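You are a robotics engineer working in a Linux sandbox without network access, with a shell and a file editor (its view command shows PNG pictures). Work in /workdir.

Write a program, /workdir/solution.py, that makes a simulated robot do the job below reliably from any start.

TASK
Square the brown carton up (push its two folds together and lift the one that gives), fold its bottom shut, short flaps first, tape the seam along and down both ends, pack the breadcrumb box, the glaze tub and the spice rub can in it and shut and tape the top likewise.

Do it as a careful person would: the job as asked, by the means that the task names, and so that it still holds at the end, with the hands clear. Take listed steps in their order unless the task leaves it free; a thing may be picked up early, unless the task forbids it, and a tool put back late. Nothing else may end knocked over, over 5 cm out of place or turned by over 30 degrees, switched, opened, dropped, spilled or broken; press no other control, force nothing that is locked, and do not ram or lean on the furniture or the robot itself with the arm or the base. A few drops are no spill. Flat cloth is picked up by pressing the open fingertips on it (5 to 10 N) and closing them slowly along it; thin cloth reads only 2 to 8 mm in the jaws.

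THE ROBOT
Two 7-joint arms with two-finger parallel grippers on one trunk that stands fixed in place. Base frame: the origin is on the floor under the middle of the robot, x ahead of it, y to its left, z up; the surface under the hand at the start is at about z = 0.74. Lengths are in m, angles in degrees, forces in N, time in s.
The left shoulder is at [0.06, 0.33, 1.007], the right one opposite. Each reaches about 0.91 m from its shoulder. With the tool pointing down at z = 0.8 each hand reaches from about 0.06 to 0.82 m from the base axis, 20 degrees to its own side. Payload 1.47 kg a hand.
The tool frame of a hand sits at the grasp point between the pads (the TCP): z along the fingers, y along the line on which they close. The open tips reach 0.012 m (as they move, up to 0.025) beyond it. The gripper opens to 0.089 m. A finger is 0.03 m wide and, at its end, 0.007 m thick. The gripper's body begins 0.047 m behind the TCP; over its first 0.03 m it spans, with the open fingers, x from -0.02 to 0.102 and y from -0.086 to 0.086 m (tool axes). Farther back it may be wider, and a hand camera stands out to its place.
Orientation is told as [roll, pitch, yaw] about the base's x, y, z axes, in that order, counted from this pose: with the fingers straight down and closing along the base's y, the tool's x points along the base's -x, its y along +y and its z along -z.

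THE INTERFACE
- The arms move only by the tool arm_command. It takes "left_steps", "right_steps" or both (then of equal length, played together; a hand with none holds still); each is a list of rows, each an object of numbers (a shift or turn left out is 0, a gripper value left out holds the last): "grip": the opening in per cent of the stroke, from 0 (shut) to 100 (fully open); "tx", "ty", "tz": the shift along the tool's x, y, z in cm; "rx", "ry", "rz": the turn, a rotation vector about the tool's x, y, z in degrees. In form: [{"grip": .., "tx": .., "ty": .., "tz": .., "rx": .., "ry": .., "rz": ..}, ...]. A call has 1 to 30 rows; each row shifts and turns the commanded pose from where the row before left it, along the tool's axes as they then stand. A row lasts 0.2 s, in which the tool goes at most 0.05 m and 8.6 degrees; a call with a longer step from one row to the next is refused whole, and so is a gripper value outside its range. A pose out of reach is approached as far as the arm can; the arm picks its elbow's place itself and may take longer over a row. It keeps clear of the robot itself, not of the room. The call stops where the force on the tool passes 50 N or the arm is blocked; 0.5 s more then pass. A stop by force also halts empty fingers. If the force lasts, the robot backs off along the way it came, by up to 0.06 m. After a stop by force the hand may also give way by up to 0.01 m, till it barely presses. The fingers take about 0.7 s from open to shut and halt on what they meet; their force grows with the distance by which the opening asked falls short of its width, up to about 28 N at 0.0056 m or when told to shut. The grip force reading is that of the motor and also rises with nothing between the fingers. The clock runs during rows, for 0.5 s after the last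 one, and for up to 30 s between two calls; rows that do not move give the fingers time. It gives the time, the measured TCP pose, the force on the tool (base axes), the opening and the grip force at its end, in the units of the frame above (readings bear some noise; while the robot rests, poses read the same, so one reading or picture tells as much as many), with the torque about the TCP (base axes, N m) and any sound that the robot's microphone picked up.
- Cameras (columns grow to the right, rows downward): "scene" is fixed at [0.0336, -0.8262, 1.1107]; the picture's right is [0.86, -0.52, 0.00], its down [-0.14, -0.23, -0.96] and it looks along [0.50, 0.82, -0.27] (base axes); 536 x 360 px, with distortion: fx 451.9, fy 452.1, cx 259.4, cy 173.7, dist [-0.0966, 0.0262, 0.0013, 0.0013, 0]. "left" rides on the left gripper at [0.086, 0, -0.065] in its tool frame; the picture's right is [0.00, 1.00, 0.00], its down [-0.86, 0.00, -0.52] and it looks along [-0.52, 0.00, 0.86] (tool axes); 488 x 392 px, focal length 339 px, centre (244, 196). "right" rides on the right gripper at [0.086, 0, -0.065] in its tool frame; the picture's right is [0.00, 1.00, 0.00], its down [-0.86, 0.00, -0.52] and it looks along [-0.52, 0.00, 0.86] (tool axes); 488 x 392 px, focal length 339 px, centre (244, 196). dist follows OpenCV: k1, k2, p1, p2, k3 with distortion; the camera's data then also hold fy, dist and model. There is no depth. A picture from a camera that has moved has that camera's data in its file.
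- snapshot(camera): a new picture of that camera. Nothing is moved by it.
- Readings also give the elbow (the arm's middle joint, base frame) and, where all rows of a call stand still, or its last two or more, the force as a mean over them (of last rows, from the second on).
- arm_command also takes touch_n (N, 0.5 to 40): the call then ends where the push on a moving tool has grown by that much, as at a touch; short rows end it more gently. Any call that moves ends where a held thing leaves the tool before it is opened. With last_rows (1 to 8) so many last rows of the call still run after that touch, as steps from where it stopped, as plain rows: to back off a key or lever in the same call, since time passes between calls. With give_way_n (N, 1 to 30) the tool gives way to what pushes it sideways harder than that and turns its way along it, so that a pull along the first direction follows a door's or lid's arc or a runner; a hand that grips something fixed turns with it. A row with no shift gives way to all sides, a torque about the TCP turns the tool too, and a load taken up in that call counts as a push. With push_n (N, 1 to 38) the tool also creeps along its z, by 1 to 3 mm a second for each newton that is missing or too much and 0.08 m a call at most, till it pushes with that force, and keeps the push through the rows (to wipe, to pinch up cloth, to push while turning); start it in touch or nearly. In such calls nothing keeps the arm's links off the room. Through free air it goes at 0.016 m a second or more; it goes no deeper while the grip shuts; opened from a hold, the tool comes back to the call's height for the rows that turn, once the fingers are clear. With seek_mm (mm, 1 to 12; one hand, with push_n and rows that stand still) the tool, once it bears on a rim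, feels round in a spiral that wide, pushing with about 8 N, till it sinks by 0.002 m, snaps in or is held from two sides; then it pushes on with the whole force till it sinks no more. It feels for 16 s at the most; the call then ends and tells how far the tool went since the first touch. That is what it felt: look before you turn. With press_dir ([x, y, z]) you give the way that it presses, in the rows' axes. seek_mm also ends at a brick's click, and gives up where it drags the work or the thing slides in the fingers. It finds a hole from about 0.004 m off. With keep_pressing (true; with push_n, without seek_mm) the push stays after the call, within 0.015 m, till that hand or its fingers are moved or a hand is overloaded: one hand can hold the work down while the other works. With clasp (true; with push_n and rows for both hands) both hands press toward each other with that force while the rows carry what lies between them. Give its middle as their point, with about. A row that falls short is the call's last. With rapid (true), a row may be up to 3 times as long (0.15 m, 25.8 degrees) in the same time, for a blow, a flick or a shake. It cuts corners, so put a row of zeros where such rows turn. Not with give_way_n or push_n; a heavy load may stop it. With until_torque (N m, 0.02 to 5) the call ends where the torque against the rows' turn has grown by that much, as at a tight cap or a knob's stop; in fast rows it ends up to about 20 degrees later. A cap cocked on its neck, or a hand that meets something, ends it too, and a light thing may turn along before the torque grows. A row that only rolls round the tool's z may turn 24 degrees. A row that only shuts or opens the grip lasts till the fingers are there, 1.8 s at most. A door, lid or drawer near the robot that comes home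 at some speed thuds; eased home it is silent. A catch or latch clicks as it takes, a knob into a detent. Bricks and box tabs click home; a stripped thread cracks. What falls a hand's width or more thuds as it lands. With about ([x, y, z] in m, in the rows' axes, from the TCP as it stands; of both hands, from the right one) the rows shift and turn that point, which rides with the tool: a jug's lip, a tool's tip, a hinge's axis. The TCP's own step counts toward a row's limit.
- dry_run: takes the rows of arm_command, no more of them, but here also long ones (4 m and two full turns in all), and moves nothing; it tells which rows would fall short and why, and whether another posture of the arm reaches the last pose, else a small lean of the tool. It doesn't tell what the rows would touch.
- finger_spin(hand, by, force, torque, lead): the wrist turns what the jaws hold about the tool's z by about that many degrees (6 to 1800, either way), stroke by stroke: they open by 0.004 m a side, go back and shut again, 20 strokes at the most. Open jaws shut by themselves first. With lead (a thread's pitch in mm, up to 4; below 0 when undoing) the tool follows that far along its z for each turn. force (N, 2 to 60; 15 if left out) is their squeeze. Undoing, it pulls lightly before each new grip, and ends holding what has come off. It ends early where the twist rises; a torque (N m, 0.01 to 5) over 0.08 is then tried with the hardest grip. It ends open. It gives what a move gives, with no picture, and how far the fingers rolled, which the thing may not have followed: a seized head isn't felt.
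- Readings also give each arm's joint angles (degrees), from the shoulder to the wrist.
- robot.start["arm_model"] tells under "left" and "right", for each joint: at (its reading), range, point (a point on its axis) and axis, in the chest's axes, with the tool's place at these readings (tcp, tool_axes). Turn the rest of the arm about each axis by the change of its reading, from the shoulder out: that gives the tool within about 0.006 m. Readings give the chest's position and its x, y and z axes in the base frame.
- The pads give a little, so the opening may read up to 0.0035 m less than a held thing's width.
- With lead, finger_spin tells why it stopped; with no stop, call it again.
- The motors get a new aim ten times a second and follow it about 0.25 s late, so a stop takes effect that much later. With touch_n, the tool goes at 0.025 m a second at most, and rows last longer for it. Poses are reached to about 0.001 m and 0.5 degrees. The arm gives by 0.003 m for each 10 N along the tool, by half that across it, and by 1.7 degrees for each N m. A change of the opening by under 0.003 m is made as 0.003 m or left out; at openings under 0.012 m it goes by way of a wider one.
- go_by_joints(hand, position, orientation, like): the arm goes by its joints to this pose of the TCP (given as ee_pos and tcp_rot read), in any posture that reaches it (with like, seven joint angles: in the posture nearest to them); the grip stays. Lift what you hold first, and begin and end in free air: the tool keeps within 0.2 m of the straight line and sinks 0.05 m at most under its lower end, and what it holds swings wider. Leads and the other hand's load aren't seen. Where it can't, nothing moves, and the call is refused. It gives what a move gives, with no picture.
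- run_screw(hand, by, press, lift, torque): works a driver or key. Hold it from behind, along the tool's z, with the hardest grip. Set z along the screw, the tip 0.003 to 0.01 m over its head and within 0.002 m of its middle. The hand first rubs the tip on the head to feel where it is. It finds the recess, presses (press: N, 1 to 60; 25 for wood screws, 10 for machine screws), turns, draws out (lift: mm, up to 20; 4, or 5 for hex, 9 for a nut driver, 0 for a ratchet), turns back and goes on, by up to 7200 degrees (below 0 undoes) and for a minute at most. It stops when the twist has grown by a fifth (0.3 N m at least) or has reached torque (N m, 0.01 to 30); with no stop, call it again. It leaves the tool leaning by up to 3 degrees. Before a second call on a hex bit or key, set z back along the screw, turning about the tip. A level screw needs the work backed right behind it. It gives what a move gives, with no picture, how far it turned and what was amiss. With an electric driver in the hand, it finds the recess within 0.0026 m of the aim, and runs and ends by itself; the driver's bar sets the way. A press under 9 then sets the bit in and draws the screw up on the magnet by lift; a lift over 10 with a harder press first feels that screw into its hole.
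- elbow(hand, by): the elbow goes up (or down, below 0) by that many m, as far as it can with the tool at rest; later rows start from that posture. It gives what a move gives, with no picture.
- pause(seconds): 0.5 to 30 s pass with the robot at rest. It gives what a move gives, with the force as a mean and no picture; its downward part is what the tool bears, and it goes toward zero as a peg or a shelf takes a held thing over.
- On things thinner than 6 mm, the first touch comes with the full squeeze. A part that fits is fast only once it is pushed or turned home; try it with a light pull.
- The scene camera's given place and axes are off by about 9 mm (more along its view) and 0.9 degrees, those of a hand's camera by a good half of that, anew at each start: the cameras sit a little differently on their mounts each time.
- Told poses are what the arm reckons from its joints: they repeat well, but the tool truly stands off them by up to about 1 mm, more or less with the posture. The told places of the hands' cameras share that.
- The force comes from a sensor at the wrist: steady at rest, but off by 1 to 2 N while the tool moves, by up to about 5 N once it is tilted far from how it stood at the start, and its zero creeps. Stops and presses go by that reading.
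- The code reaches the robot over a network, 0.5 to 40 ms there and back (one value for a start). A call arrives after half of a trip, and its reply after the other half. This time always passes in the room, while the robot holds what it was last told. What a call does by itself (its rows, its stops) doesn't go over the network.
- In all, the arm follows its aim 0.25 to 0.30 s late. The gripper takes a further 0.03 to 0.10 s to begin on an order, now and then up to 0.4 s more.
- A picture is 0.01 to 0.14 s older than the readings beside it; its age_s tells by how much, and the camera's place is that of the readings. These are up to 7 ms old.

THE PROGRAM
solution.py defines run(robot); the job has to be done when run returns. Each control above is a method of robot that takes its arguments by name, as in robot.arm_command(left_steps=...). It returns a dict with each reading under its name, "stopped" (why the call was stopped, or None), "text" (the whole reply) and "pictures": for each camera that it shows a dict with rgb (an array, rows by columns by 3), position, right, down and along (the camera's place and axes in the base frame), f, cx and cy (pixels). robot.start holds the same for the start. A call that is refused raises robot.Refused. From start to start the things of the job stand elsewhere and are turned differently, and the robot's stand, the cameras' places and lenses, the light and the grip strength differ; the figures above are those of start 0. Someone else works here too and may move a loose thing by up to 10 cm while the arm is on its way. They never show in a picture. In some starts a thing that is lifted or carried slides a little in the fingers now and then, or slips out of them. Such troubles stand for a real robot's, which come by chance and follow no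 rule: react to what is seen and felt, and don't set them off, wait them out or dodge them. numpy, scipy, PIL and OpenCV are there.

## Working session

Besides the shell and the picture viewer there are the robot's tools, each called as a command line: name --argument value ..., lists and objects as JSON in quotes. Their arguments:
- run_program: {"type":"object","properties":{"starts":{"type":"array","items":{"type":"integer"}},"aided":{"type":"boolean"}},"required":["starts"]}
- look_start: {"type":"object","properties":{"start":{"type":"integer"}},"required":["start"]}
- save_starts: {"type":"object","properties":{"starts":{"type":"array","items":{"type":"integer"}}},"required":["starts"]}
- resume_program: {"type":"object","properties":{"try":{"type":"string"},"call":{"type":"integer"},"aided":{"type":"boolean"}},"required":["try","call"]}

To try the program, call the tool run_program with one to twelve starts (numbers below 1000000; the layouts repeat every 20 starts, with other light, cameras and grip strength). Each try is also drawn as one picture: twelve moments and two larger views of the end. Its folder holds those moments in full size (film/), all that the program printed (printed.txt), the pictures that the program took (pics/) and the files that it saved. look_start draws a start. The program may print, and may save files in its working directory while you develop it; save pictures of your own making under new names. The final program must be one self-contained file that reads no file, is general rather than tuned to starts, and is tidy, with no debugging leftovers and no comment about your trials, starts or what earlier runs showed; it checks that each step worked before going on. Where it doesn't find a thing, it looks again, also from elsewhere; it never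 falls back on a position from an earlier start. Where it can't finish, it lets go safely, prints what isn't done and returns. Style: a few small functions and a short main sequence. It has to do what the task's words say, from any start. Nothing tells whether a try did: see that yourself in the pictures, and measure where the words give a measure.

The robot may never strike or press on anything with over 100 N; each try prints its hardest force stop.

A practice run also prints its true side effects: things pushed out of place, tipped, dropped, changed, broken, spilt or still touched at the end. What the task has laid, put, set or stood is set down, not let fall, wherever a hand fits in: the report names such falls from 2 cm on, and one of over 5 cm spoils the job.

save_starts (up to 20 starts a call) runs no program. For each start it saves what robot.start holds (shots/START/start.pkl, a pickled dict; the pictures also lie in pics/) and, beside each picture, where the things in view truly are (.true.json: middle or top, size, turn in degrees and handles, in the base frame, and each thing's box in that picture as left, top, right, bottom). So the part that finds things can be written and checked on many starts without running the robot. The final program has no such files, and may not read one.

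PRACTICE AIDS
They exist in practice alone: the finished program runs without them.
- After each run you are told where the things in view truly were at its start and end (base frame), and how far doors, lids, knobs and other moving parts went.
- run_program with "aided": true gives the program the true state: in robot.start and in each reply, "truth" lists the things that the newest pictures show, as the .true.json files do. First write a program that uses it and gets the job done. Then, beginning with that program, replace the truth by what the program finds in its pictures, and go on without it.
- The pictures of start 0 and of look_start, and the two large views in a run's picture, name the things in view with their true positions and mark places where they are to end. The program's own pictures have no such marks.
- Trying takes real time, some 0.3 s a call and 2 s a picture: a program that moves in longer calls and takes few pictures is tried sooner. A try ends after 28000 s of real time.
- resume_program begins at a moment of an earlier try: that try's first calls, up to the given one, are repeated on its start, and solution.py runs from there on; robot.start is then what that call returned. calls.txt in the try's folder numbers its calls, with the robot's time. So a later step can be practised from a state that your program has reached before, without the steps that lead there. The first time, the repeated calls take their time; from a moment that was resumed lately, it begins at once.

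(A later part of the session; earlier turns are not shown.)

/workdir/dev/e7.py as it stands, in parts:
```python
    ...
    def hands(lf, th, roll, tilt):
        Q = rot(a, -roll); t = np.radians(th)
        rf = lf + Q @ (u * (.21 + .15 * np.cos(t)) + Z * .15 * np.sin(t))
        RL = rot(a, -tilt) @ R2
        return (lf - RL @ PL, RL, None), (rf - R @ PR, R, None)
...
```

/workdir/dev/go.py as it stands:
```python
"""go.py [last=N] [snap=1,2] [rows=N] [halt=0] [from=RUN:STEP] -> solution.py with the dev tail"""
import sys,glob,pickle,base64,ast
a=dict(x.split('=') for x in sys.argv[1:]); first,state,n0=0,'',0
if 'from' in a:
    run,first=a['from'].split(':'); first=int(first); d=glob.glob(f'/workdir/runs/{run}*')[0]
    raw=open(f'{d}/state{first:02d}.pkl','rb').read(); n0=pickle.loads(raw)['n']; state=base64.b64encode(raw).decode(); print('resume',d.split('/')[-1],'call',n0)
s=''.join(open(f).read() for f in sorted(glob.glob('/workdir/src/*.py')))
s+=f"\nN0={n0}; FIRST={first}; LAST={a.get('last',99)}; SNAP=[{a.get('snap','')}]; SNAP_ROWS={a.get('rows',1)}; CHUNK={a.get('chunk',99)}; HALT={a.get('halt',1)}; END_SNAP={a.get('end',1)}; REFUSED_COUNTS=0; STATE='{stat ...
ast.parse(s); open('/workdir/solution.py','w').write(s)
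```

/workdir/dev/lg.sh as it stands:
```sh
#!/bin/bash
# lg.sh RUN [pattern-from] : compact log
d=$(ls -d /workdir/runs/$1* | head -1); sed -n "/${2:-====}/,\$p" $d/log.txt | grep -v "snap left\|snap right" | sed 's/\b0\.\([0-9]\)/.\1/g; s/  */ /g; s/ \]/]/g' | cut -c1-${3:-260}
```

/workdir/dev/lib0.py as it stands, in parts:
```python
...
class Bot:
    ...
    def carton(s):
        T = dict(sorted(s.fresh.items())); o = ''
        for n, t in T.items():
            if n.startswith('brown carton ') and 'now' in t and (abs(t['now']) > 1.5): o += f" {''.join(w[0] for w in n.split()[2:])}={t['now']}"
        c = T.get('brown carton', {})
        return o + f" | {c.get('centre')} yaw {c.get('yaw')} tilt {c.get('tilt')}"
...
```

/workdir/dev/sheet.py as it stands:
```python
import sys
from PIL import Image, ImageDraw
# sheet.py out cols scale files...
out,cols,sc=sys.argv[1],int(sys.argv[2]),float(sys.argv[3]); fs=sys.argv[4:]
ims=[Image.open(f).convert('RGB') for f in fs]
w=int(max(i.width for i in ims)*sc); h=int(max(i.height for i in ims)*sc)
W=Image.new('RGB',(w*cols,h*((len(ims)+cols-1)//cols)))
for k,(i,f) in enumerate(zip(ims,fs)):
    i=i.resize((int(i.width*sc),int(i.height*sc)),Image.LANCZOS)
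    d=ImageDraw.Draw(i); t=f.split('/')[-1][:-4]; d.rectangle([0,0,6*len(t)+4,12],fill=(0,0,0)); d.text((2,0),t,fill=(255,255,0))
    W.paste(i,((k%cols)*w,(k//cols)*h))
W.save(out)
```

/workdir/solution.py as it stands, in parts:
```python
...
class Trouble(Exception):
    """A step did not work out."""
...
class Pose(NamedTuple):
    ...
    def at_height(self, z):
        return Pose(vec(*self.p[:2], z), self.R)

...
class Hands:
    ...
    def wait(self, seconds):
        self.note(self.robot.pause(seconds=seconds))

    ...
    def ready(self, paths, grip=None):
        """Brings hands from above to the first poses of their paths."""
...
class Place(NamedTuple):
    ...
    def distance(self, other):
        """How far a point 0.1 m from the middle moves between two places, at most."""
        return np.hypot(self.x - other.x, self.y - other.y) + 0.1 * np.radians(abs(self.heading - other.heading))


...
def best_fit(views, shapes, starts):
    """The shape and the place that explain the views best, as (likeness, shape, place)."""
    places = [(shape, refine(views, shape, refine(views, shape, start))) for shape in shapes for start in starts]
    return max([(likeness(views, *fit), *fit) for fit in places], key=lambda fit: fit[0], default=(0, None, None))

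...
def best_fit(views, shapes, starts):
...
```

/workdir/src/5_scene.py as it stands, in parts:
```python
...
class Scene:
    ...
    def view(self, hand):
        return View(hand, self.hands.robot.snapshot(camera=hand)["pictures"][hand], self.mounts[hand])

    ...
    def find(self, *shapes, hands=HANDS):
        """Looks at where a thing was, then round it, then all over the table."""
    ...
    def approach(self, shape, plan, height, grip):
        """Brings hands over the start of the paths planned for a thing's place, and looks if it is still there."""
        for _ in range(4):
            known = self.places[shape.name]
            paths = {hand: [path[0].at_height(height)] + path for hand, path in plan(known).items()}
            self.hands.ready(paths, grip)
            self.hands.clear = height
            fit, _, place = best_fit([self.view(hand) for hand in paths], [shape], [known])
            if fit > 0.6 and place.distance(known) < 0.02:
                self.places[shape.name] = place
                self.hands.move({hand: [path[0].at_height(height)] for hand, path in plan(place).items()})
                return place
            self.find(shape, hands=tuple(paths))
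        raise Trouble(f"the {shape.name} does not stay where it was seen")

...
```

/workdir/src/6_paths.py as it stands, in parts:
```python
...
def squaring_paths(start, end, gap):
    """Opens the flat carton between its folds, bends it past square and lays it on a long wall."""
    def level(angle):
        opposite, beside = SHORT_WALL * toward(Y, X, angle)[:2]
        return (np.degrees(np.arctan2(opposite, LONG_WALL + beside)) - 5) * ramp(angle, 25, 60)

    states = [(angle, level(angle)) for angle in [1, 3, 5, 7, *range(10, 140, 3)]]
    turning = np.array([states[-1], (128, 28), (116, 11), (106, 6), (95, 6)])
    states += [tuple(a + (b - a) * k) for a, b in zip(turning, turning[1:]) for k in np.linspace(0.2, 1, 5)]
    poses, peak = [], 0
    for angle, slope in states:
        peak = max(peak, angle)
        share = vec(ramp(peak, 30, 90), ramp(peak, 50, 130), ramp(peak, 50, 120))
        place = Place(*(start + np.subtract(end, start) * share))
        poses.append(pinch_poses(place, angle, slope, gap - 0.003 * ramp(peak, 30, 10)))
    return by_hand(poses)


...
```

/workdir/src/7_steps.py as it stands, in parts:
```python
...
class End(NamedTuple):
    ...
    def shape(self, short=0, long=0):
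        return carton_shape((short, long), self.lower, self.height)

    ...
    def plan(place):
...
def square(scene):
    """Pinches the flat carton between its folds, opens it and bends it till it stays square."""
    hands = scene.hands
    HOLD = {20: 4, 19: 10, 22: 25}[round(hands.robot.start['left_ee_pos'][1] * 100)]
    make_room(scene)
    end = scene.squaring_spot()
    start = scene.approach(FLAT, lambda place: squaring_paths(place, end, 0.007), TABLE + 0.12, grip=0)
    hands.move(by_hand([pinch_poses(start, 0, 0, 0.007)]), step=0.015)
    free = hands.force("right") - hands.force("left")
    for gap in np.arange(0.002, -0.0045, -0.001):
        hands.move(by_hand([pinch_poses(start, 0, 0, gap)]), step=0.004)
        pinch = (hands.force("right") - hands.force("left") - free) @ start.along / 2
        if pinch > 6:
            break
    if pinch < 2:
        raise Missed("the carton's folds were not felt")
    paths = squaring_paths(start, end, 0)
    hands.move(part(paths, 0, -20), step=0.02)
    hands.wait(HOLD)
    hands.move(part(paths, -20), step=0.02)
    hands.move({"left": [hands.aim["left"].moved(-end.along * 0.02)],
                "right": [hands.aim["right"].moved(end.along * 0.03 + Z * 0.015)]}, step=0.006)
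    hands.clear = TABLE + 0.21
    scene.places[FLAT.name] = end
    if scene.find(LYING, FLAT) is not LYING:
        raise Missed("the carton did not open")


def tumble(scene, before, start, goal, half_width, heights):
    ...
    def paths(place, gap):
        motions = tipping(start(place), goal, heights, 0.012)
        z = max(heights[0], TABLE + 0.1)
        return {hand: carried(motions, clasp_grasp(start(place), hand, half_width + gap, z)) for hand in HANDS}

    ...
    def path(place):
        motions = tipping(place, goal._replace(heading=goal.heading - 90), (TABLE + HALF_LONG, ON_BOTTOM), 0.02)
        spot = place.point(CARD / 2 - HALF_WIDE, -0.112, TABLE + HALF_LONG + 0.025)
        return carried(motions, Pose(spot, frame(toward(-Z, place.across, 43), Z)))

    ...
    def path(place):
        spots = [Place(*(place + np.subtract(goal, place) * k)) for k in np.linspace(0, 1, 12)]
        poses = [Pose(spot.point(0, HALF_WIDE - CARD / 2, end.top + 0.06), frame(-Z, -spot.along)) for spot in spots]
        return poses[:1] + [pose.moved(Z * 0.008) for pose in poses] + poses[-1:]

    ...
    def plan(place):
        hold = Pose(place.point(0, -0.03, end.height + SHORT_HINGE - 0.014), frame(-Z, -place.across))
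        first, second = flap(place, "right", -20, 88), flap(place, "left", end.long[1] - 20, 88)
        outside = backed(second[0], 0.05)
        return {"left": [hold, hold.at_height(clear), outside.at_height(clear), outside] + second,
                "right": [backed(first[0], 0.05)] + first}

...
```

```bash
cd /workdir; for r in 033_start0 033_start5 033_start11; do echo $r; dev/lg.sh $r "==== 1" | grep -v "withdraw\|swing\|left=1 \|ready" | sed 's/ [bflr][bt]=-\?[01]\b//g; s/w0.0//g; s/left=15 right=15//; s/snap scene//; s/ lW=[0-9]*//; s/ rW=[0-9]*//' | cut -c1-170 | tail -n +10; done
```

```text
033_start0
31 46.7 square  |L [.382 -.012 .889] F[.7 5.9 1.7]  |R [.379 -.201 .911] F[-.2 -6.1 -2.6] 
32  mid=[ .384 -.113 .881] yaw=-91.0 tilt=36 bW=45
33 47.9 square left=3 right=3 |L [.384 -.01 .882] F[2. 25.3 -2.6]  |R [.379 -.197 .91] F[-1.8 -25.5 2.] 
34 52.4 square>wait seconds=4 |L [.384 -.01 .882] F[1.9 25.3 -2.7]  |R [.379 -.197 .909] F[-1.6 -25.5 2.2] 
35 56.0 square  |L [.379 -.002 .769] F[.4 .8 -.5]  |R [.379 -.209 .912] F[0. -.6 -.2] 
36  mid=[ .382 -.115 .823] yaw=-90.0 tilt=3 bW=72
37 57.6 square left=5 right=5 |L [.38 .012 .773] F[.3 -.1 .1]  |R [.379 -.224 .914] F[-.1 -.1 .1] 
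38 59.3 square left=6 right=6 |L [.379 .032 .773] F[.1 -.2 0.]  |R [.379 -.254 .929] F[0. .3 -.1] 
39  mid=[ .382 -.134 .819] yaw=-90.0 tilt=0 bW=90
 FIT#10 square>find>identify carton[0/2] .93 [ .38 -.134 -90.074] from [ .38 -.11 -90.] (2 views .3s) TRUE mid=[ .382 -.134 .819] yaw=-90.0 tilt=0 bW=90
46  mid=[ .382 -.134 .819] yaw=-90.0 tilt=0 bW=90
==== 2 stand it bottom up (after call 46)
 FIT#11 stand_up>tumble>approach carton[0/1] .84 [ .38 -.133 -90.064] from [ .38 -.134 -90.074] (2 views .2s) TRUE mid=[ .382 -.134 .819] yaw=-90.0 tilt=0 bW=90
54 79.5 stand_up>tumble left=3 right=3 |L [.378 .025 .842] F[.6 -.1 -.1] w48.8 |R [.379 -.292 .842] F[.6 0. .3] w49.3
55 80.9 stand_up>tumble left=4 right=4 |L [.378 .005 .842] F[.5 .3 .3] w48.8 |R [.379 -.273 .842] F[.1 0. .1] w49.3
58 86.2 stand_up>tumble  clasp=True push_n=5 |L [.384 .023 .89] F[0. 3.9 -.6] w48.8 |R [.384 -.247 .89] F[.4 -4.1 -.7] w49.3
59  mid=[ .361 -.112 .884] yaw=-90.0 tilt=83 bW=90
60 87.2 stand_up>tumble left=2 right=2 clasp=True push_n=5 |L [.384 .025 .869] F[-.8 5.2 2.8] w49.3 |R [.384 -.246 .87] F[.7 -4.9 2.6] w49.5
61 88.5 stand_up>tumble left=4 right=4 |L [.383 .052 .868] F[-.2 -.4 0.] w48.8 |R [.383 -.272 .868] F[0. .1 0.] w49.3
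 FIT#12 stand_up>find>identify carton[0/2] .95 [ .36 -.11 -90.328] from [ .36 -.11 -90.] (2 views .4s) TRUE mid=[ .36 -.11 .866] yaw=-90.0 tilt=90 bW=90
68  mid=[ .36 -.11 .866] yaw=-90.0 tilt=90 bW=90
033_start5
32 49.1 square  |L [.417 -.062 .889] F[.2 6.3 .7]  |R [.414 -.252 .911] F[-.6 -5.8 -2.4] 
33  mid=[ .416 -.163 .881] yaw=-90.0 tilt=36 bW=45
34 50.3 square left=3 right=3 |L [.42 -.061 .883] F[1.3 23.2 -3.1]  |R [.414 -.248 .911] F[-1.2 -22.4 1.6] 
35 60.8 square>wait seconds=10 |L [.42 -.061 .882] F[1.1 22.9 -3.5]  |R [.415 -.248 .911] F[-1.1 -22. 1.6] 
36 64.4 square  |L [.415 -.052 .77] F[.5 2. -1.7]  |R [.415 -.261 .911] F[-.4 -1.4 -.5] 
37  mid=[ .415 -.165 .821] yaw=-90.0 tilt=1 bW=73
38 66.0 square left=5 right=5 |L [.415 -.038 .773] F[.3 .5 -.9]  |R [.415 -.275 .914] F[-.4 -.2 .1] 
39 67.7 square left=6 right=6 |L [.415 -.019 .773] F[.3 .5 -.7]  |R [.415 -.304 .928] F[-.5 0. .2] 
40  mid=[ .416 -.179 .819] yaw=-89.0 tilt=0 bW=88
 FIT#11 square>find>identify carton[0/2] .94 [ .415 -.179 -89.155] from [ .415 -.16 -90.] (2 views .2s) TRUE mid=[ .416 -.179 .819] bW=88
47  mid=[ .416 -.179 .819] bW=88
==== 2 stand it bottom up (after call 47)
 FIT#12 stand_up>tumble>approach carton[0/1] .78 [ .416 -.178 -89.799] from [ .415 -.179 -89.155] (2 views .1s) TRUE mid=[ .416 -.179 .819] bW=88
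55 87.5 stand_up>tumble left=3 right=3 |L [.414 -.019 .841] F[.8 .9 -.9] w48.3 |R [.416 -.335 .842] F[.1 .6 .9] w48.6
56 88.9 stand_up>tumble left=4 right=4 |L [.414 -.039 .842] F[.9 .8 -1.] w48.3 |R [.415 -.316 .842] F[.2 .6 1.] w48.6
59 94.1 stand_up>tumble  clasp=True push_n=5 |L [.419 -.007 .888] F[-.2 5.2 -1.5] w48.3 |R [.42 -.278 .89] F[.5 -3.9 1.3] w48.6
60  mid=[ .396 -.142 .885] yaw=-90.0 tilt=84 bW=90
61 95.1 stand_up>tumble left=2 right=2 clasp=True push_n=5 |L [.418 -.005 .867] F[.2 5.9 -1.1] w48.3 |R [.419 -.275 .868] F[.9 -5. 1.8] w48.6
62 96.4 stand_up>tumble left=4 right=4 |L [.418 .022 .868] F[.2 .7 -1.3] w48.3 |R [.419 -.301 .868] F[.6 1. 2.1] w48.6
 FIT#13 stand_up>find>identify carton[0/2] .95 [ .394 -.138 -90.018] from [ .395 -.14 -90.] (2 views .2s) TRUE mid=[ .394 -.14 .866] yaw=-90.0 tilt=90 bW=90
69  mid=[ .394 -.14 .866] yaw=-90.0 tilt=90 bW=90
033_start11
32 47.2 square  |L [.427 -.012 .888] F[.5 3.9 1.]  |R [.427 -.201 .911] F[-.1 -3.1 -1.8] 
33  mid=[ .426 -.112 .883] yaw=-89.0 tilt=38 bW=45
34 48.4 square left=3 right=3 |L [.431 -.01 .882] F[1.8 22.4 -3.1]  |R [.427 -.197 .911] F[-1.1 -21.7 1.8] 
35 73.9 square>wait seconds=25 |L [.431 -.01 .882] F[1.6 22.5 -2.7]  |R [.427 -.197 .91] F[-1.1 -21.7 1.7] 
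36 77.5 square  |L [.427 -.001 .769] F[.2 1.4 -.9]  |R [.427 -.21 .911] F[.1 -.8 -.1] 
37  mid=[ .425 -.114 .822] yaw=-89.0 tilt=3 bW=72
38 79.2 square left=5 right=5 |L [.425 .013 .772] F[.3 .5 0.]  |R [.427 -.225 .913] F[.1 -.2 -.6] 
39 80.9 square left=6 right=6 |L [.426 .033 .772] F[.2 .2 0.]  |R [.427 -.254 .929] F[-.4 .4 -.3] 
40  mid=[ .427 -.129 .819] yaw=-89.0 tilt=0 bW=88
 FIT#9 square>find>identify carton[0/2] .97 [ .429 -.129 -88.589] from [ .427 -.11 -90.] (2 views .2s) TRUE mid=[ .427 -.129 .819] yaw=-89.0 tilt=0 bW=88
47  mid=[ .427 -.129 .819] yaw=-89.0 tilt=0 bW=88
==== 2 stand it bottom up (after call 47)
 FIT#10 stand_up>tumble>approach carton[0/1] .66 [ .433 -.121 -88.51] from [ .429 -.129 -88.589] (2 views .2s) TRUE mid=[ .427 -.129 .819] yaw=-89.0 tilt=0 bW=88
55 99.0 stand_up>tumble left=3 right=3 |L [.427 .038 .843] F[1.1 .7 0.] w49.1 |R [.435 -.278 .843] F[-.2 0. -.1] w48.8
56 100.4 stand_up>tumble left=4 right=4 |L [.427 .019 .842] F[.8 .5 -.1] w49.1 |R [.435 -.26 .842] F[0. 0. .2] w48.8
59 105.5 stand_up>tumble  clasp=True push_n=5 |L [.431 .025 .891] F[-.2 4.3 1.3] w49.1 |R [.431 -.246 .89] F[.4 -3.6 -.2] w48.8
60  mid=[ .403 -.111 .883] yaw=-90.0 tilt=73 bW=90 ft=2
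61 106.6 stand_up>tumble left=2 right=2 clasp=True push_n=5 |L [.431 .026 .869] F[.3 4.7 1.] w49.1 |R [.43 -.245 .869] F[.4 -3.6 .2] w48.8
62 108.0 stand_up>tumble left=4 right=4 |L [.43 .052 .869] F[-.2 .3 -.4] w49.1 |R [.43 -.271 .868] F[-.3 .2 -.1] w48.8
 FIT#11 stand_up>find>identify carton[0/2] .98 [ .407 -.108 -89.9] from [ .407 -.11 -90.] (2 views .3s) TRUE mid=[ .405 -.109 .866] yaw=-90.0 tilt=90 bW=90
69  mid=[ .405 -.109 .866] yaw=-90.0 tilt=90 bW=90
```

```bash
cd /workdir; python3 dev/sheet.py tmp/a.png 1 0.8 runs/033_start11/fit07.jpg runs/033_start11/fit09.jpg runs/033_start11/fit10.jpg runs/033_start11/fit11.jpg
```

```text
Traceback (most recent call last):
  File "/workdir/dev/sheet.py", line 5, in <module>
    ims=[Image.open(f).convert('RGB') for f in fs]
         ~~~~~~~~~~^^^
FileNotFoundError: [Errno 2] No such file or directory: 'runs/033_start11/fit07.jpg'
```

View /workdir/tmp/a.png

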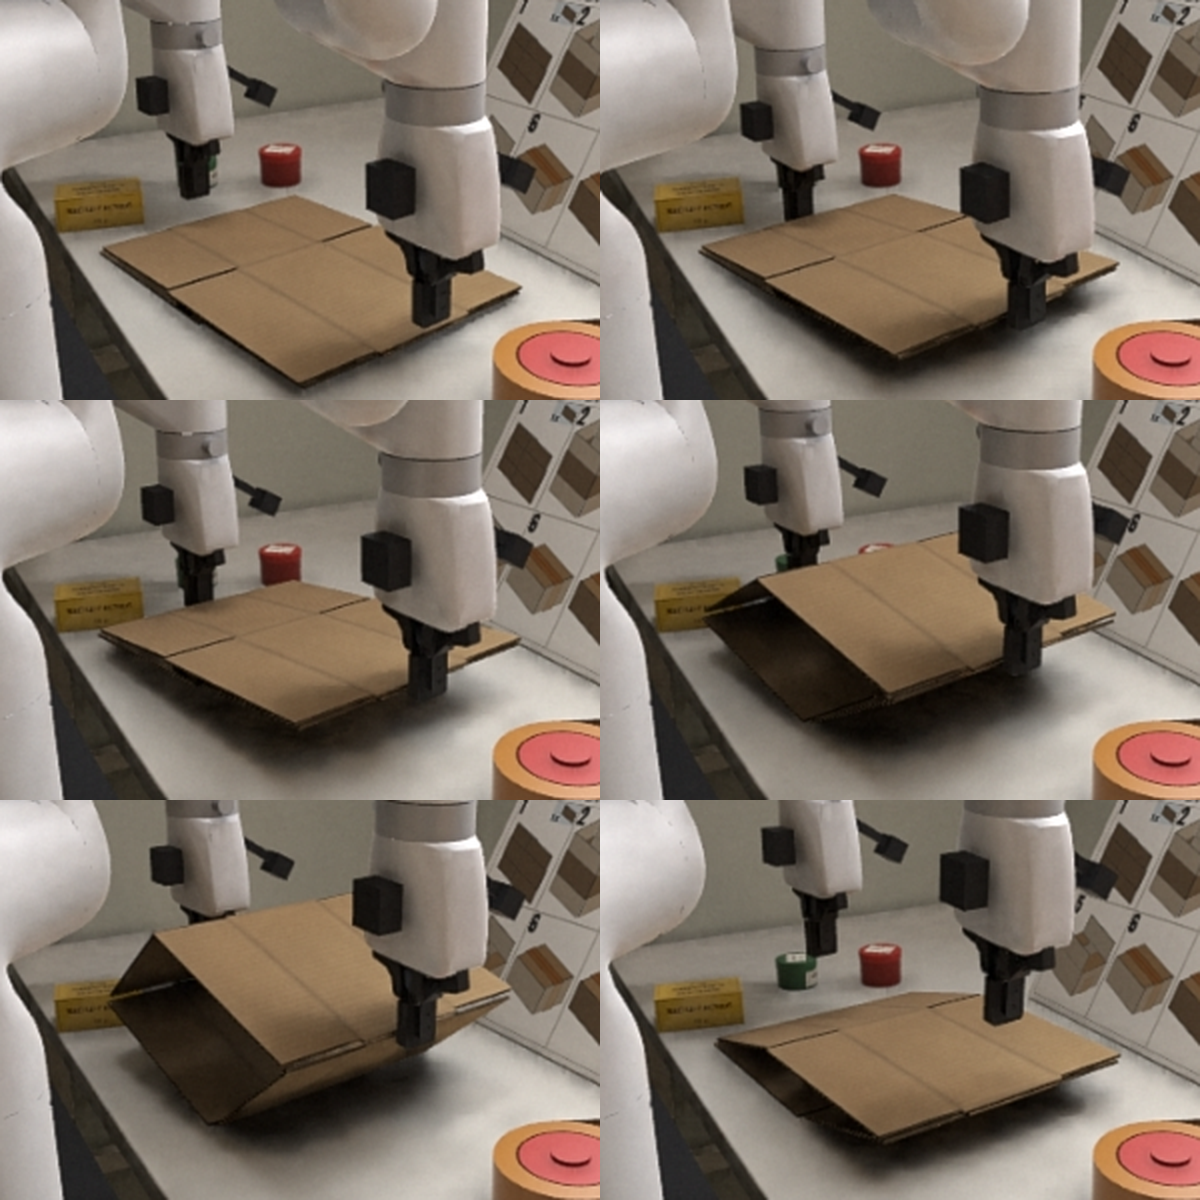

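```bash
cd /workdir; python3 dev/sheet.py tmp/a.png 1 0.7 runs/033_start11/fit{08,09,10,11}.jpg
```

```text
(no output)
```

View /workdir/tmp/a.png

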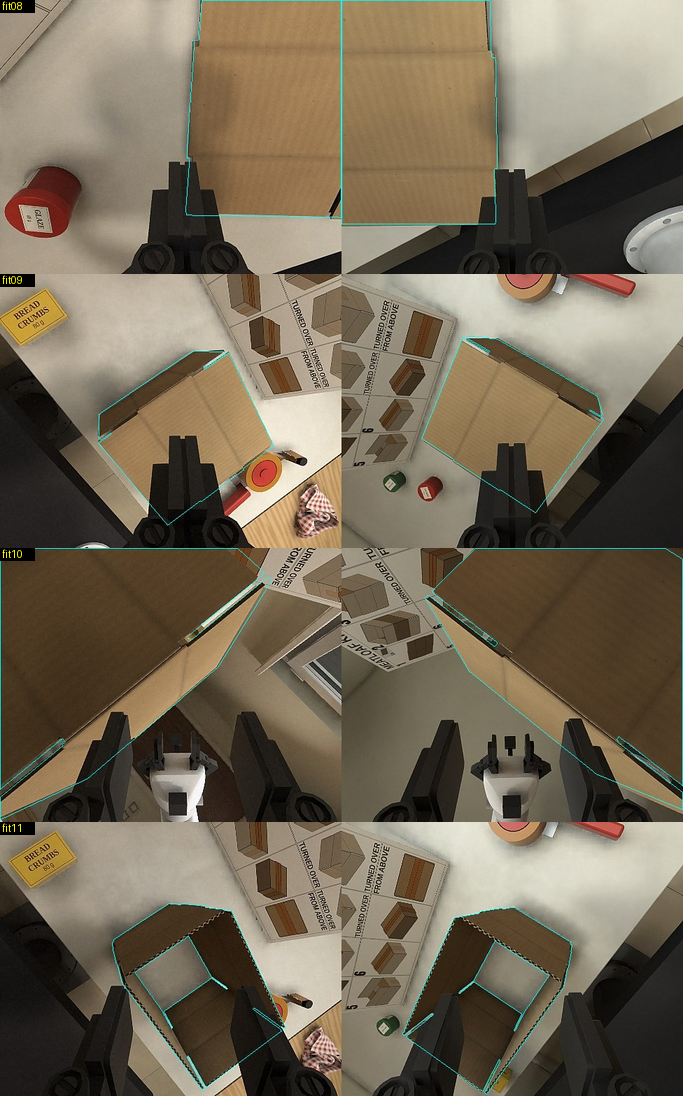

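```bash
cd /workdir; python3 - <<'E'
s=open('src/7_steps.py').read()
s=s.replace("""    HOLD = {20: 4, 19: 10, 22: 25}[round(hands.robot.start['left_ee_pos'][1] * 100)]\n""","")
s=s.replace("hands.wait(HOLD)","hands.wait(5)")
s=s.replace("goal, heights, 0.012)","goal, heights, 0.02)")
open('src/7_steps.py','w').write(s)
s=open('src/6_paths.py').read()
s=s.replace("range(10, 140, 3)","range(10, 137, 3), 137")
open('src/6_paths.py','w').write(s)
s=open('src/5_scene.py').read()
a=s.index("        for _ in range(4):\n            known"); b=s.index("        raise Trouble(f\"the {shape.name} does not stay")
s=s[:a]+'''        earlier = None
        for _ in range(4):
            known = self.places[shape.name]
            paths = {hand: [path[0].at_height(height)] + path for hand, path in plan(known).items()}
            self.hands.ready(paths, grip)
            self.hands.clear = height
            fit, _, place = best_fit([self.view(hand) for hand in paths], [shape], [known])
            if fit > 0.88 and place.distance(known) < 0.012:
                self.places[shape.name] = Place(*np.mean([place, known], axis=0))
            if fit > 0.55 and place.distance(known) < 0.015 or earlier and earlier.distance(known) < 0.006:
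                return self.places[shape.name]
            earlier = known
            self.find(shape, hands=tuple(paths))
'''+s[b:]
open('src/5_scene.py','w').write(s)
E
python3 dev/go.py from=033_start0:3 last=6 snap=3,4,5,6 rows=8
```

```text
resume 033_start0 call 68
```

resume_program --try "033_start0" --call 68 --aided true

```text
start 0: the program ran to its end; ended at 167 s after 56 calls; force stops 1, the hardest at 56 N; side effects: kit carton back bottom is still touched; kit carton front bottom is still touched; picture: runs/034_start0/film.png
truly, at the start (base frame, m): brown carton middle [0.364, -0.026, 0.742], turned -80.0 degrees; breadcrumb box middle [0.248, 0.148, 0.76], turned 167.0 degrees; brown carton inside top [0.32, -0.034, 0.818], turned -80.0 degrees; glaze tub middle [0.482, 0.167, 0.761], turned 135.0 degrees; spice rub can middle [0.387, 0.211, 0.758], turned 71.0 degrees; brown carton back top flap middle [0.477, -0.159, 0.751], turned to 0.0 degrees (shut 90.0, open 0.0); brown carton back wall middle [0.389, -0.174, 0.751], turned to 178.0 degrees (shut 90.0, open 0.0); brown carton right top flap middle [0.478, -0.189, 0.744], turned to -0.0 degrees (shut 90.0, open 0.0); brown carton right wall middle [0.395, -0.204, 0.744], turned to 2.0 degrees (shut 90.0, open 0.0); brown carton left top flap middle [0.443, 0.018, 0.748], turned to 0.0 degrees (shut 90.0, open 0.0); brown carton front top flap middle [0.452, -0.011, 0.742], turned to 0.0 degrees (shut 90.0, open 0.0); brown carton back bottom flap middle [0.302, -0.189, 0.751], turned to 0.0 degrees (shut 90.0, open 0.0); brown carton left wall middle [0.359, 0.004, 0.748], turned to 2.0 degrees (shut 90.0, open 0.0); brown carton right bottom flap middle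 [0.311, -0.218, 0.744], turned to -0.0 degrees (shut 90.0, open 0.0); carton leaflet middle [0.703, -0.194, 0.873], turned -90.0 degrees; brown carton front bottom flap middle [0.277, -0.041, 0.742], turned to 0.0 degrees (shut 90.0, open 0.0)
truly, at the end (base frame, m): brown carton middle [0.359, 0.003, 0.866], turned -161.0 degrees; breadcrumb box middle [0.248, 0.148, 0.76], turned 167.0 degrees; brown carton inside top [0.384, -0.07, 0.91], turned -161.0 degrees; brown carton back bottom flap middle [0.408, -0.14, 0.954], turned to 5.4 degrees (shut 90.0, open 0.0); brown carton front bottom flap middle [0.361, -0.003, 0.955], turned to 7.5 degrees (shut 90.0, open 0.0); brown carton back wall middle [0.409, -0.142, 0.865], turned to 89.8 degrees (shut 90.0, open 0.0); brown carton right bottom flap middle [0.317, -0.093, 0.925], turned to 71.3 degrees (shut 90.0, open 0.0); brown carton left bottom flap middle [0.452, -0.048, 0.927], turned to 67.3 degrees (shut 90.0, open 0.0); brown carton right wall middle [0.283, -0.104, 0.866], turned to 90.2 degrees (shut 90.0, open 0.0); brown carton left wall middle [0.486, -0.036, 0.866], turned to 90.2 degrees (shut 90.0, open 0.0); brown carton back top flap middle [0.406, -0.134, 0.777], turned to 12.2 degrees (shut 90.0, open 0.0); brown carton right top flap middle [0.283, -0.103, 0.781], turned to -0.0 degrees (shut 90.0, open 0.0); brown carton left top flap middle [0.485, -0.035, 0.781], turned to 0.0 degrees (shut 90.0, open 0.0); brown carton front top flap middle [0.359, 0.004, 0.778], turned to -0.1 degrees (shut 90.0, open 0.0); carton leaflet middle [0.703, -0.194, 0.873], turned -90.0 degrees; red tape gun middle [0.405, -0.457, 0.769], turned 36.0 degrees
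truly, parts that move: brown carton back top flap turns from 90 (shut) to 0 (open) degrees: 0 at the start, -4.5 to 12.2 on the way, 12.2 at the end; brown carton back wall turns from 90 (shut) to 0 (open) degrees: 178 at the start, 45 to 178 on the way, 89.8 at the end; brown carton right top flap turns from 90 (shut) to 0 (open) degrees: -0 at the start, -0 to -0 on the way, -0 at the end; brown carton right wall turns from 90 (shut) to 0 (open) degrees: 2 at the start, 2 to 135.1 on the way, 90.2 at the end; brown carton left top flap turns from 90 (shut) to 0 (open) degrees: 0 at the start, 0 to 0 on the way, 0 at the end; brown carton front top flap turns from 90 (shut) to 0 (open) degrees: 0 at the start, -0.1 to 18.3 on the way, -0.1 at the end; brown carton back bottom flap turns from 90 (shut) to 0 (open) degrees: 0 at the start, -2.1 to 15.3 on the way, 5.4 at the end; brown carton left wall turns from 90 (shut) to 0 (open) degrees: 2 at the start, 2 to 135.1 on the way, 90.2 at the end
!! 5 Trouble('the arm was stopped: stopped in row 12 (left hand): the force on the tool passed its limit at 56 N (the readings are from after the stop); th
```

```bash
cd /workdir; cat > dev/s.sh <<'E'
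#!/bin/bash
/workdir/dev/lg.sh "$1" "${2:-====}" 400 | grep -v "${3:-withdraw\|swing\|ready}" | sed 's/ [bflr][bt]=-\?[01]\b//g; s/ w0.0//g; s/snap scene//; s/ [lr]W=[0-9]*//g; s/ from \[[^]]*\]//; s/ ([0-9]* views [0-9.]*s)//; s/F\[-\?\.\?[0-9]\? \?-\?0\?\.[0-9]\? -\?0\?\.[0-9]\? -\?0\?\.[0-9]\?\]//g; s/F\[-\?0\?\.[0-9]\? -\?0\?\.[0-9]\? -\?0\?\.[0-9]\?\]//g; s/left=/l/; s/right=/r/; s/  */ /g' | cut -c1-${4:-200}
E
chmod +x dev/s.sh; dev/s.sh 034
```

```text
==== 3 fold the bottom's short flaps (after call 68)
 FIT#1 fold_short_flaps>approach carton[0/1] .83 [ .36 -.108 -90.44] TRUE mid=[ .36 -.11 .866] yaw=-90.0 tilt=90 bW=90
75 103.2 fold_short_flaps l2 r2 |L [.361 .039 .98] |R [.36 -.26 .979] 
76 109.3 fold_short_flaps l27 r27 |L [.361 -.045 .913] F[.5 -.7 3.8] |R [.361 -.176 .912] F[1.3 2.2 3.5]
77 mid=[ .361 -.108 .866] yaw=-90.0 tilt=90 bW=91 lb=128 rb=134
78 112.3 fold_short_flaps l12 r12 |L [.36 -.042 .956] |R [.36 -.177 .955] 
79 mid=[ .361 -.108 .866] yaw=-90.0 tilt=90 bW=91 lb=70 rb=70
80 mid=[ .361 -.108 .866] yaw=-90.0 tilt=90 bW=91 lb=70 rb=70
==== 4 turn the bottom's seam to the tape gun (after call 80)
 FIT#2 swivel>find>identify carton[0/1] .90 [ .359 -.109 -90.504] TRUE mid=[ .361 -.108 .866] yaw=-90.0 tilt=90 bW=91 lb=67 rb=70
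 FIT#3 swivel>approach carton[0/1] .69 [ .359 -.108 -90.456] TRUE mid=[ .361 -.108 .866] yaw=-90.0 tilt=90 bW=91 lb=67 rb=70
92 127.4 swivel>carry r1 |L [.42 .03 1.177] |R [.436 -.109 1.019] w36.1
93 128.5 swivel>carry r3 |L [.42 .03 1.177] |R [.436 -.109 .979] w36.1
94 129.7 swivel>carry>take>grip r1 |L [.42 .03 1.177] |R [.436 -.11 .979] w3.5
95 132.9 swivel>carry r13 |L [.42 .03 1.177] |R [.418 -.181 .988] F[.2 .3 -1.] w3.5
96 mid=[ .393 -.111 .872] yaw=-159.0 tilt=88 bb=-2 bW=92 lb=67 rb=70
97 133.9 swivel>carry r2 |L [.42 .03 1.177] |R [.418 -.181 .98] w3.5
98 134.8 swivel>let_flap_go>release>grip r1 |L [.42 .03 1.177] |R [.418 -.181 .98] w36.1
99 136.0 swivel>let_flap_go r3 |L [.42 .03 1.177] |R [.418 -.182 1.029] w36.1
 FIT#4 swivel>find>identify carton[0/1] .92 [ .392 -.11 -158.569] TRUE mid=[ .393 -.11 .866] yaw=-158.0 tilt=90 bW=92 lb=67 rb=70
106 mid=[ .393 -.11 .866] yaw=-158.0 tilt=90 bW=92 lb=67 rb=70
==== 5 fold the bottom's long flaps (after call 106)
 FIT#5 fold_long_flaps>approach carton[0/1] .92 [ .392 -.11 -158.434] TRUE mid=[ .393 -.11 .866] yaw=-158.0 tilt=90 bW=92 lb=67 rb=70
114 154.2 fold_long_flaps l2 r2 |L [.38 -.082 .959] w88.9 |R [.451 -.261 1.03] 
115 156.0 fold_long_flaps l6 r6 |L [.38 -.082 .902] F[-.2 .2 4.6] w88.9 |R [.44 -.231 .993] 
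116 159.9 fold_long_flaps r17 |L [.38 -.078 .899] F[-5.6 10.1 3.3] w89.1 |R [.415 -.161 .969] F[4.4 -13.8 15.7]
117 mid=[ .381 -.077 .865] yaw=-158.0 tilt=89 bb=15 bt=-4 bW=92 fb=4 ft=18 lb=114 rb=115
118 161.3 fold_long_flaps l4 |L [.381 -.082 1.044] w88.9 |R [.409 -.154 .96] 
119 162.9 fold_long_flaps l5 |L [.335 .033 1.038] |R [.409 -.153 .96] 
120 164.5 fold_long_flaps r5 |L [.335 .033 1.038] |R [.406 -.149 .949] 
121 167.2 fold_long_flaps l24 |L [.358 -.006 1.019] F[-1.1 2.6 3.5] |R [.416 -.168 .948] F[1.2 -2. 1.3] STOP stopped in row 12 (left hand): the force on the tool passed its limit at 56 N (the readings
122 mid=[ .384 -.069 .866] yaw=-161.0 tilt=91 bb=5 bt=12 bW=90 fb=8 lb=67 rb=71
!!!! Trouble('the arm was stopped: stopped in row 12 (left hand): the force on the tool passed its limit at 56 N (the readings are from after the stop); the commanded pose is now the measured one') 
123 mid=[ .384 -.069 .865] yaw=-161.0 tilt=91 bb=5 bt=12 bW=90 fb=8 lb=67 rb=71
124 mid=[ .384 -.069 .865] yaw=-161.0 tilt=91 bb=5 bt=12 bW=90 fb=8 lb=67 rb=71
```

```bash
cd /workdir; cat dev/fold.py dev/e11.py; ls runs/034_start0/pics | grep scene.png | tr '\n' ' '
```

```text
def fold_pose(H, n, phi, r=.052, lean=20, g=0):
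    l, p = np.radians([lean, phi]); R = frame(-Z * np.cos(l) + n * np.sin(l), -n)
    m, e = -n * np.cos(p) + Z * np.sin(p), Z * np.cos(p) + n * np.sin(p)
    return H + r * e + m * (.002 + .015 * abs(R[:, 0] @ m)) - R[:, 2] * .0244, R, g
def where(b, z=.917):
    b.snap('scene'); c = V(*b.truth['brown carton inside']['top']); c[2] = z
    u = rot(Z, b.truth['brown carton']['yaw']) @ X
    return c, u, np.cross(Z, u)
def main(b):
    c, u, a = where(b)      # a points to the right
    hold = lambda d: (c - a * .03 + Z * (.012 - d), frame(-Z, -a))
    def A(phi): return fold_pose(c + a * .0765, -a, phi, r=np.interp(phi, [0, 45], [.068, .052]), lean=40)
    def B(phi): return fold_pose(c - a * .0765, a, phi, r=np.interp(phi, [0, 45], [.068, .052]), lean=30)
    b.ready('right', [high(A(-20)), A(-20), A(90)])
    b.ready('left', [high(hold(0)), hold(.03), high(B(-20)), B(-20), B(90)])
    b.go('left', *hold(-.04), g=100); b.go('right', *A(-15)); b.rest('start', pic='')
    b.go('left', *hold(.003), step=.01); b.rest('flat', pic='')
    b.go('left', *hold(.03), step=.01); b.rest('deep', pic='deep')
    def sweep(h, f, t0, t1):
        S = [f(t) for t in np.linspace(t0, t1, int(abs(t1 - t0) / 5) + 2)[1:]]
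        b.play(**{h: S + [S[-1]] * 3}); b.snap('scene', f'{h}{t1}'); b.brief(t1)
    ts = [-15, 5, 15, 30, 50, 70]
    for t0, t1 in zip(ts, ts[1:]): sweep('right', A, t0, t1)
    b.rise(['left']); b.rest('left away', pic='')
    sweep('right', A, 70, 86); b.go('right', b.cmd['right'][0] - Z * .015, touch_n=5, step=.004); b.rest('A down', pic='')
    b.go('left', *high(B(-15)), g=0); b.go('left', *B(-15))
    ts = [-15, 15, 45, 70, 86]
    for t0, t1 in zip(ts, ts[1:]): sweep('left', B, t0, t1)
    b.go('left', b.cmd['left'][0] - Z * .015, touch_n=5, step=.004); b.rest('B down', pic='Bdown'); b.show()
    b.rise(); b.rest('end', 2, pic='end')
083_scene.png 094_scene.png 096_scene.png 097_scene.png 115_scene.png 126_scene.png 138_scene.png 143_scene.png 144_scene.png 145_scene.png 
```

```bash
cd /workdir; cat > dev/crop.py <<'E'
import sys
from PIL import Image, ImageDraw
# crop.py dir cols scale x0,y0,x1,y1 names...
d,cols,sc,box=sys.argv[1],int(sys.argv[2]),float(sys.argv[3]),tuple(map(int,sys.argv[4].split(','))); fs=sys.argv[5:]
import glob; d=glob.glob(f'/workdir/runs/{d}*')[0]
w,h=int((box[2]-box[0])*sc),int((box[3]-box[1])*sc)
W=Image.new('RGB',(w*cols,h*((len(fs)+cols-1)//cols)))
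for k,f in enumerate(fs):
    i=Image.open(f'{d}/pics/{f}_scene.png' if f.isdigit() else f'{d}/{f}').convert('RGB').crop(box).resize((w,h),Image.LANCZOS)
    ImageDraw.Draw(i).text((2,0),f,fill=(255,255,0)); W.paste(i,((k%cols)*w,(k//cols)*h))
W.save('/workdir/tmp/a.png')
E
python3 dev/crop.py 034 2 2 70,20,340,280 138 143; grep -h "^\[" runs/017_start5/printed.txt | cut -c1-200 | head -20
```

```text
[start] t=152.4 FL=[0.3, 0.1, -0.3] FR=[-0.3, 0.3, 1.9] bw=92.7 lbf=67.5 lw=87.3 rbf=73.8 rw=87.3 | [0.396, -0.047, 0.866] yaw -160.0 tilt 90
[flat] t=155.0 FL=[0.4, -0.6, 1.8] FR=[0.0, 0.2, 1.6] bw=92.6 lbf=91.8 lw=87.4 rbf=91.8 rw=87.4 | [0.396, -0.047, 0.866] yaw -160.0 tilt 90
[deep] t=157.2 FL=[0.4, -0.5, 4.1] FR=[-0.2, 0.3, 1.6] bw=92.6 lbf=116.0 lw=87.4 rbf=114.9 rw=87.4 | [0.396, -0.047, 0.866] yaw -160.0 tilt 90
[5] t=159.5 FL=[0.0, 0.1, 3.9] FR=[1.3, -0.5, 3.9] bbf=3.2 bw=92.6 lbf=116.3 lw=87.4 rbf=115.1 rw=87.4 | [0.396, -0.047, 0.866] yaw -160.0 tilt 90
[15] t=161.4 FL=[-0.3, 1.1, 3.9] FR=[-0.5, -2.7, 8.2] bbf=11.4 bw=92.6 ftf=1.7 lbf=116.4 lw=87.4 rbf=115.2 rw=87.4 | [0.396, -0.046, 0.866] yaw -160.0 tilt 90
[30] t=163.4 FL=[-0.5, 1.7, 2.9] FR=[1.5, -3.0, 5.9] bbf=23.1 bw=92.6 ftf=5.5 lbf=117.2 lw=87.4 rbf=115.7 rw=87.4 | [0.394, -0.041, 0.866] yaw -160.0 tilt 90
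[50] t=165.7 FL=[-0.2, 1.4, 2.7] FR=[2.0, -1.4, 6.8] bbf=43.3 bw=92.5 ftf=5.6 lbf=117.2 lw=87.5 rbf=115.7 rw=87.5 | [0.394, -0.041, 0.866] yaw -160.0 tilt 90
[70] t=168.0 FL=[0.1, 1.1, 2.5] FR=[-0.1, -1.5, 11.4] bbf=58.1 bw=92.5 ftf=5.6 lbf=117.2 lw=87.5 rbf=115.7 rw=87.5 | [0.394, -0.041, 0.866] yaw -160.0 tilt 90
[left away] t=170.7 FL=[0.3, 0.2, -0.3] FR=[-0.1, -1.1, 10.9] bbf=58.7 bw=92.6 ftf=4.9 lbf=86.1 lw=87.4 rbf=88.9 rw=87.4 | [0.394, -0.041, 0.866] yaw -160.0 tilt 90
[86] t=172.7 FL=[0.3, 0.2, -0.4] FR=[0.1, -0.2, 10.4] bbf=78.0 bw=92.6 ftf=4.9 lbf=88.4 lw=87.4 rbf=89.4 rw=87.4 | [0.394, -0.04, 0.866] yaw -160.0 tilt 90
[A down] t=175.2 FL=[0.1, 0.1, -0.3] FR=[-0.4, -1.2, 7.6] bbf=86.7 bw=92.6 ftf=4.2 lbf=89.3 lw=87.4 rbf=89.6 rw=87.4 | [0.394, -0.041, 0.866] yaw -160.0 tilt 90
[15] t=180.5 FL=[-2.1, 4.5, 1.7] FR=[1.1, -2.6, 7.5] bbf=85.8 bw=92.6 fbf=16.6 lbf=89.2 lw=87.4 rbf=89.6 rw=87.4 | [0.395, -0.043, 0.866] yaw -160.0 tilt 90
[45] t=183.2 FL=[-0.3, 2.4, 3.8] FR=[0.6, -2.0, 7.4] bbf=86.1 btf=1.7 bw=92.6 fbf=45.0 lbf=89.3 lw=87.4 rbf=89.6 rw=87.4 | [0.395, -0.043, 0.866] yaw -160.0 tilt 90
[70] t=185.7 FL=[-1.3, 3.9, 5.3] FR=[0.9, -2.3, 7.1] bbf=86.4 btf=1.9 bw=92.6 fbf=66.8 lbf=89.3 lw=87.4 rbf=89.6 rw=87.4 | [0.395, -0.044, 0.866] yaw -160.0 tilt 90
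[86] t=187.7 FL=[-0.7, 4.0, 5.1] FR=[0.7, -2.4, 7.3] bbf=86.4 btf=2.4 bw=92.6 fbf=81.6 lbf=89.5 lw=87.4 rbf=89.6 rw=87.4 | [0.395, -0.044, 0.866] yaw -160.0 tilt 90
[B down] t=190.1 FL=[1.1, 1.0, 4.0] FR=[-0.1, 0.0, 6.6] bbf=83.8 btf=2.6 bw=92.6 fbf=85.4 lbf=89.6 lw=87.4 rbf=89.5 rw=87.4 | [0.395, -0.045, 0.866] yaw -160.0 tilt 90
[] t=190.1 stop=None
[end] t=194.3 FL=[0.5, 0.5, -0.6] FR=[-0.4, 0.3, 1.7] bbf=49.1 btf=1.8 bw=92.5 fbf=45.6 lbf=88.6 lw=87.5 rbf=88.6 rw=87.5 | [0.396, -0.047, 0.866] yaw -160.0 tilt 90
```

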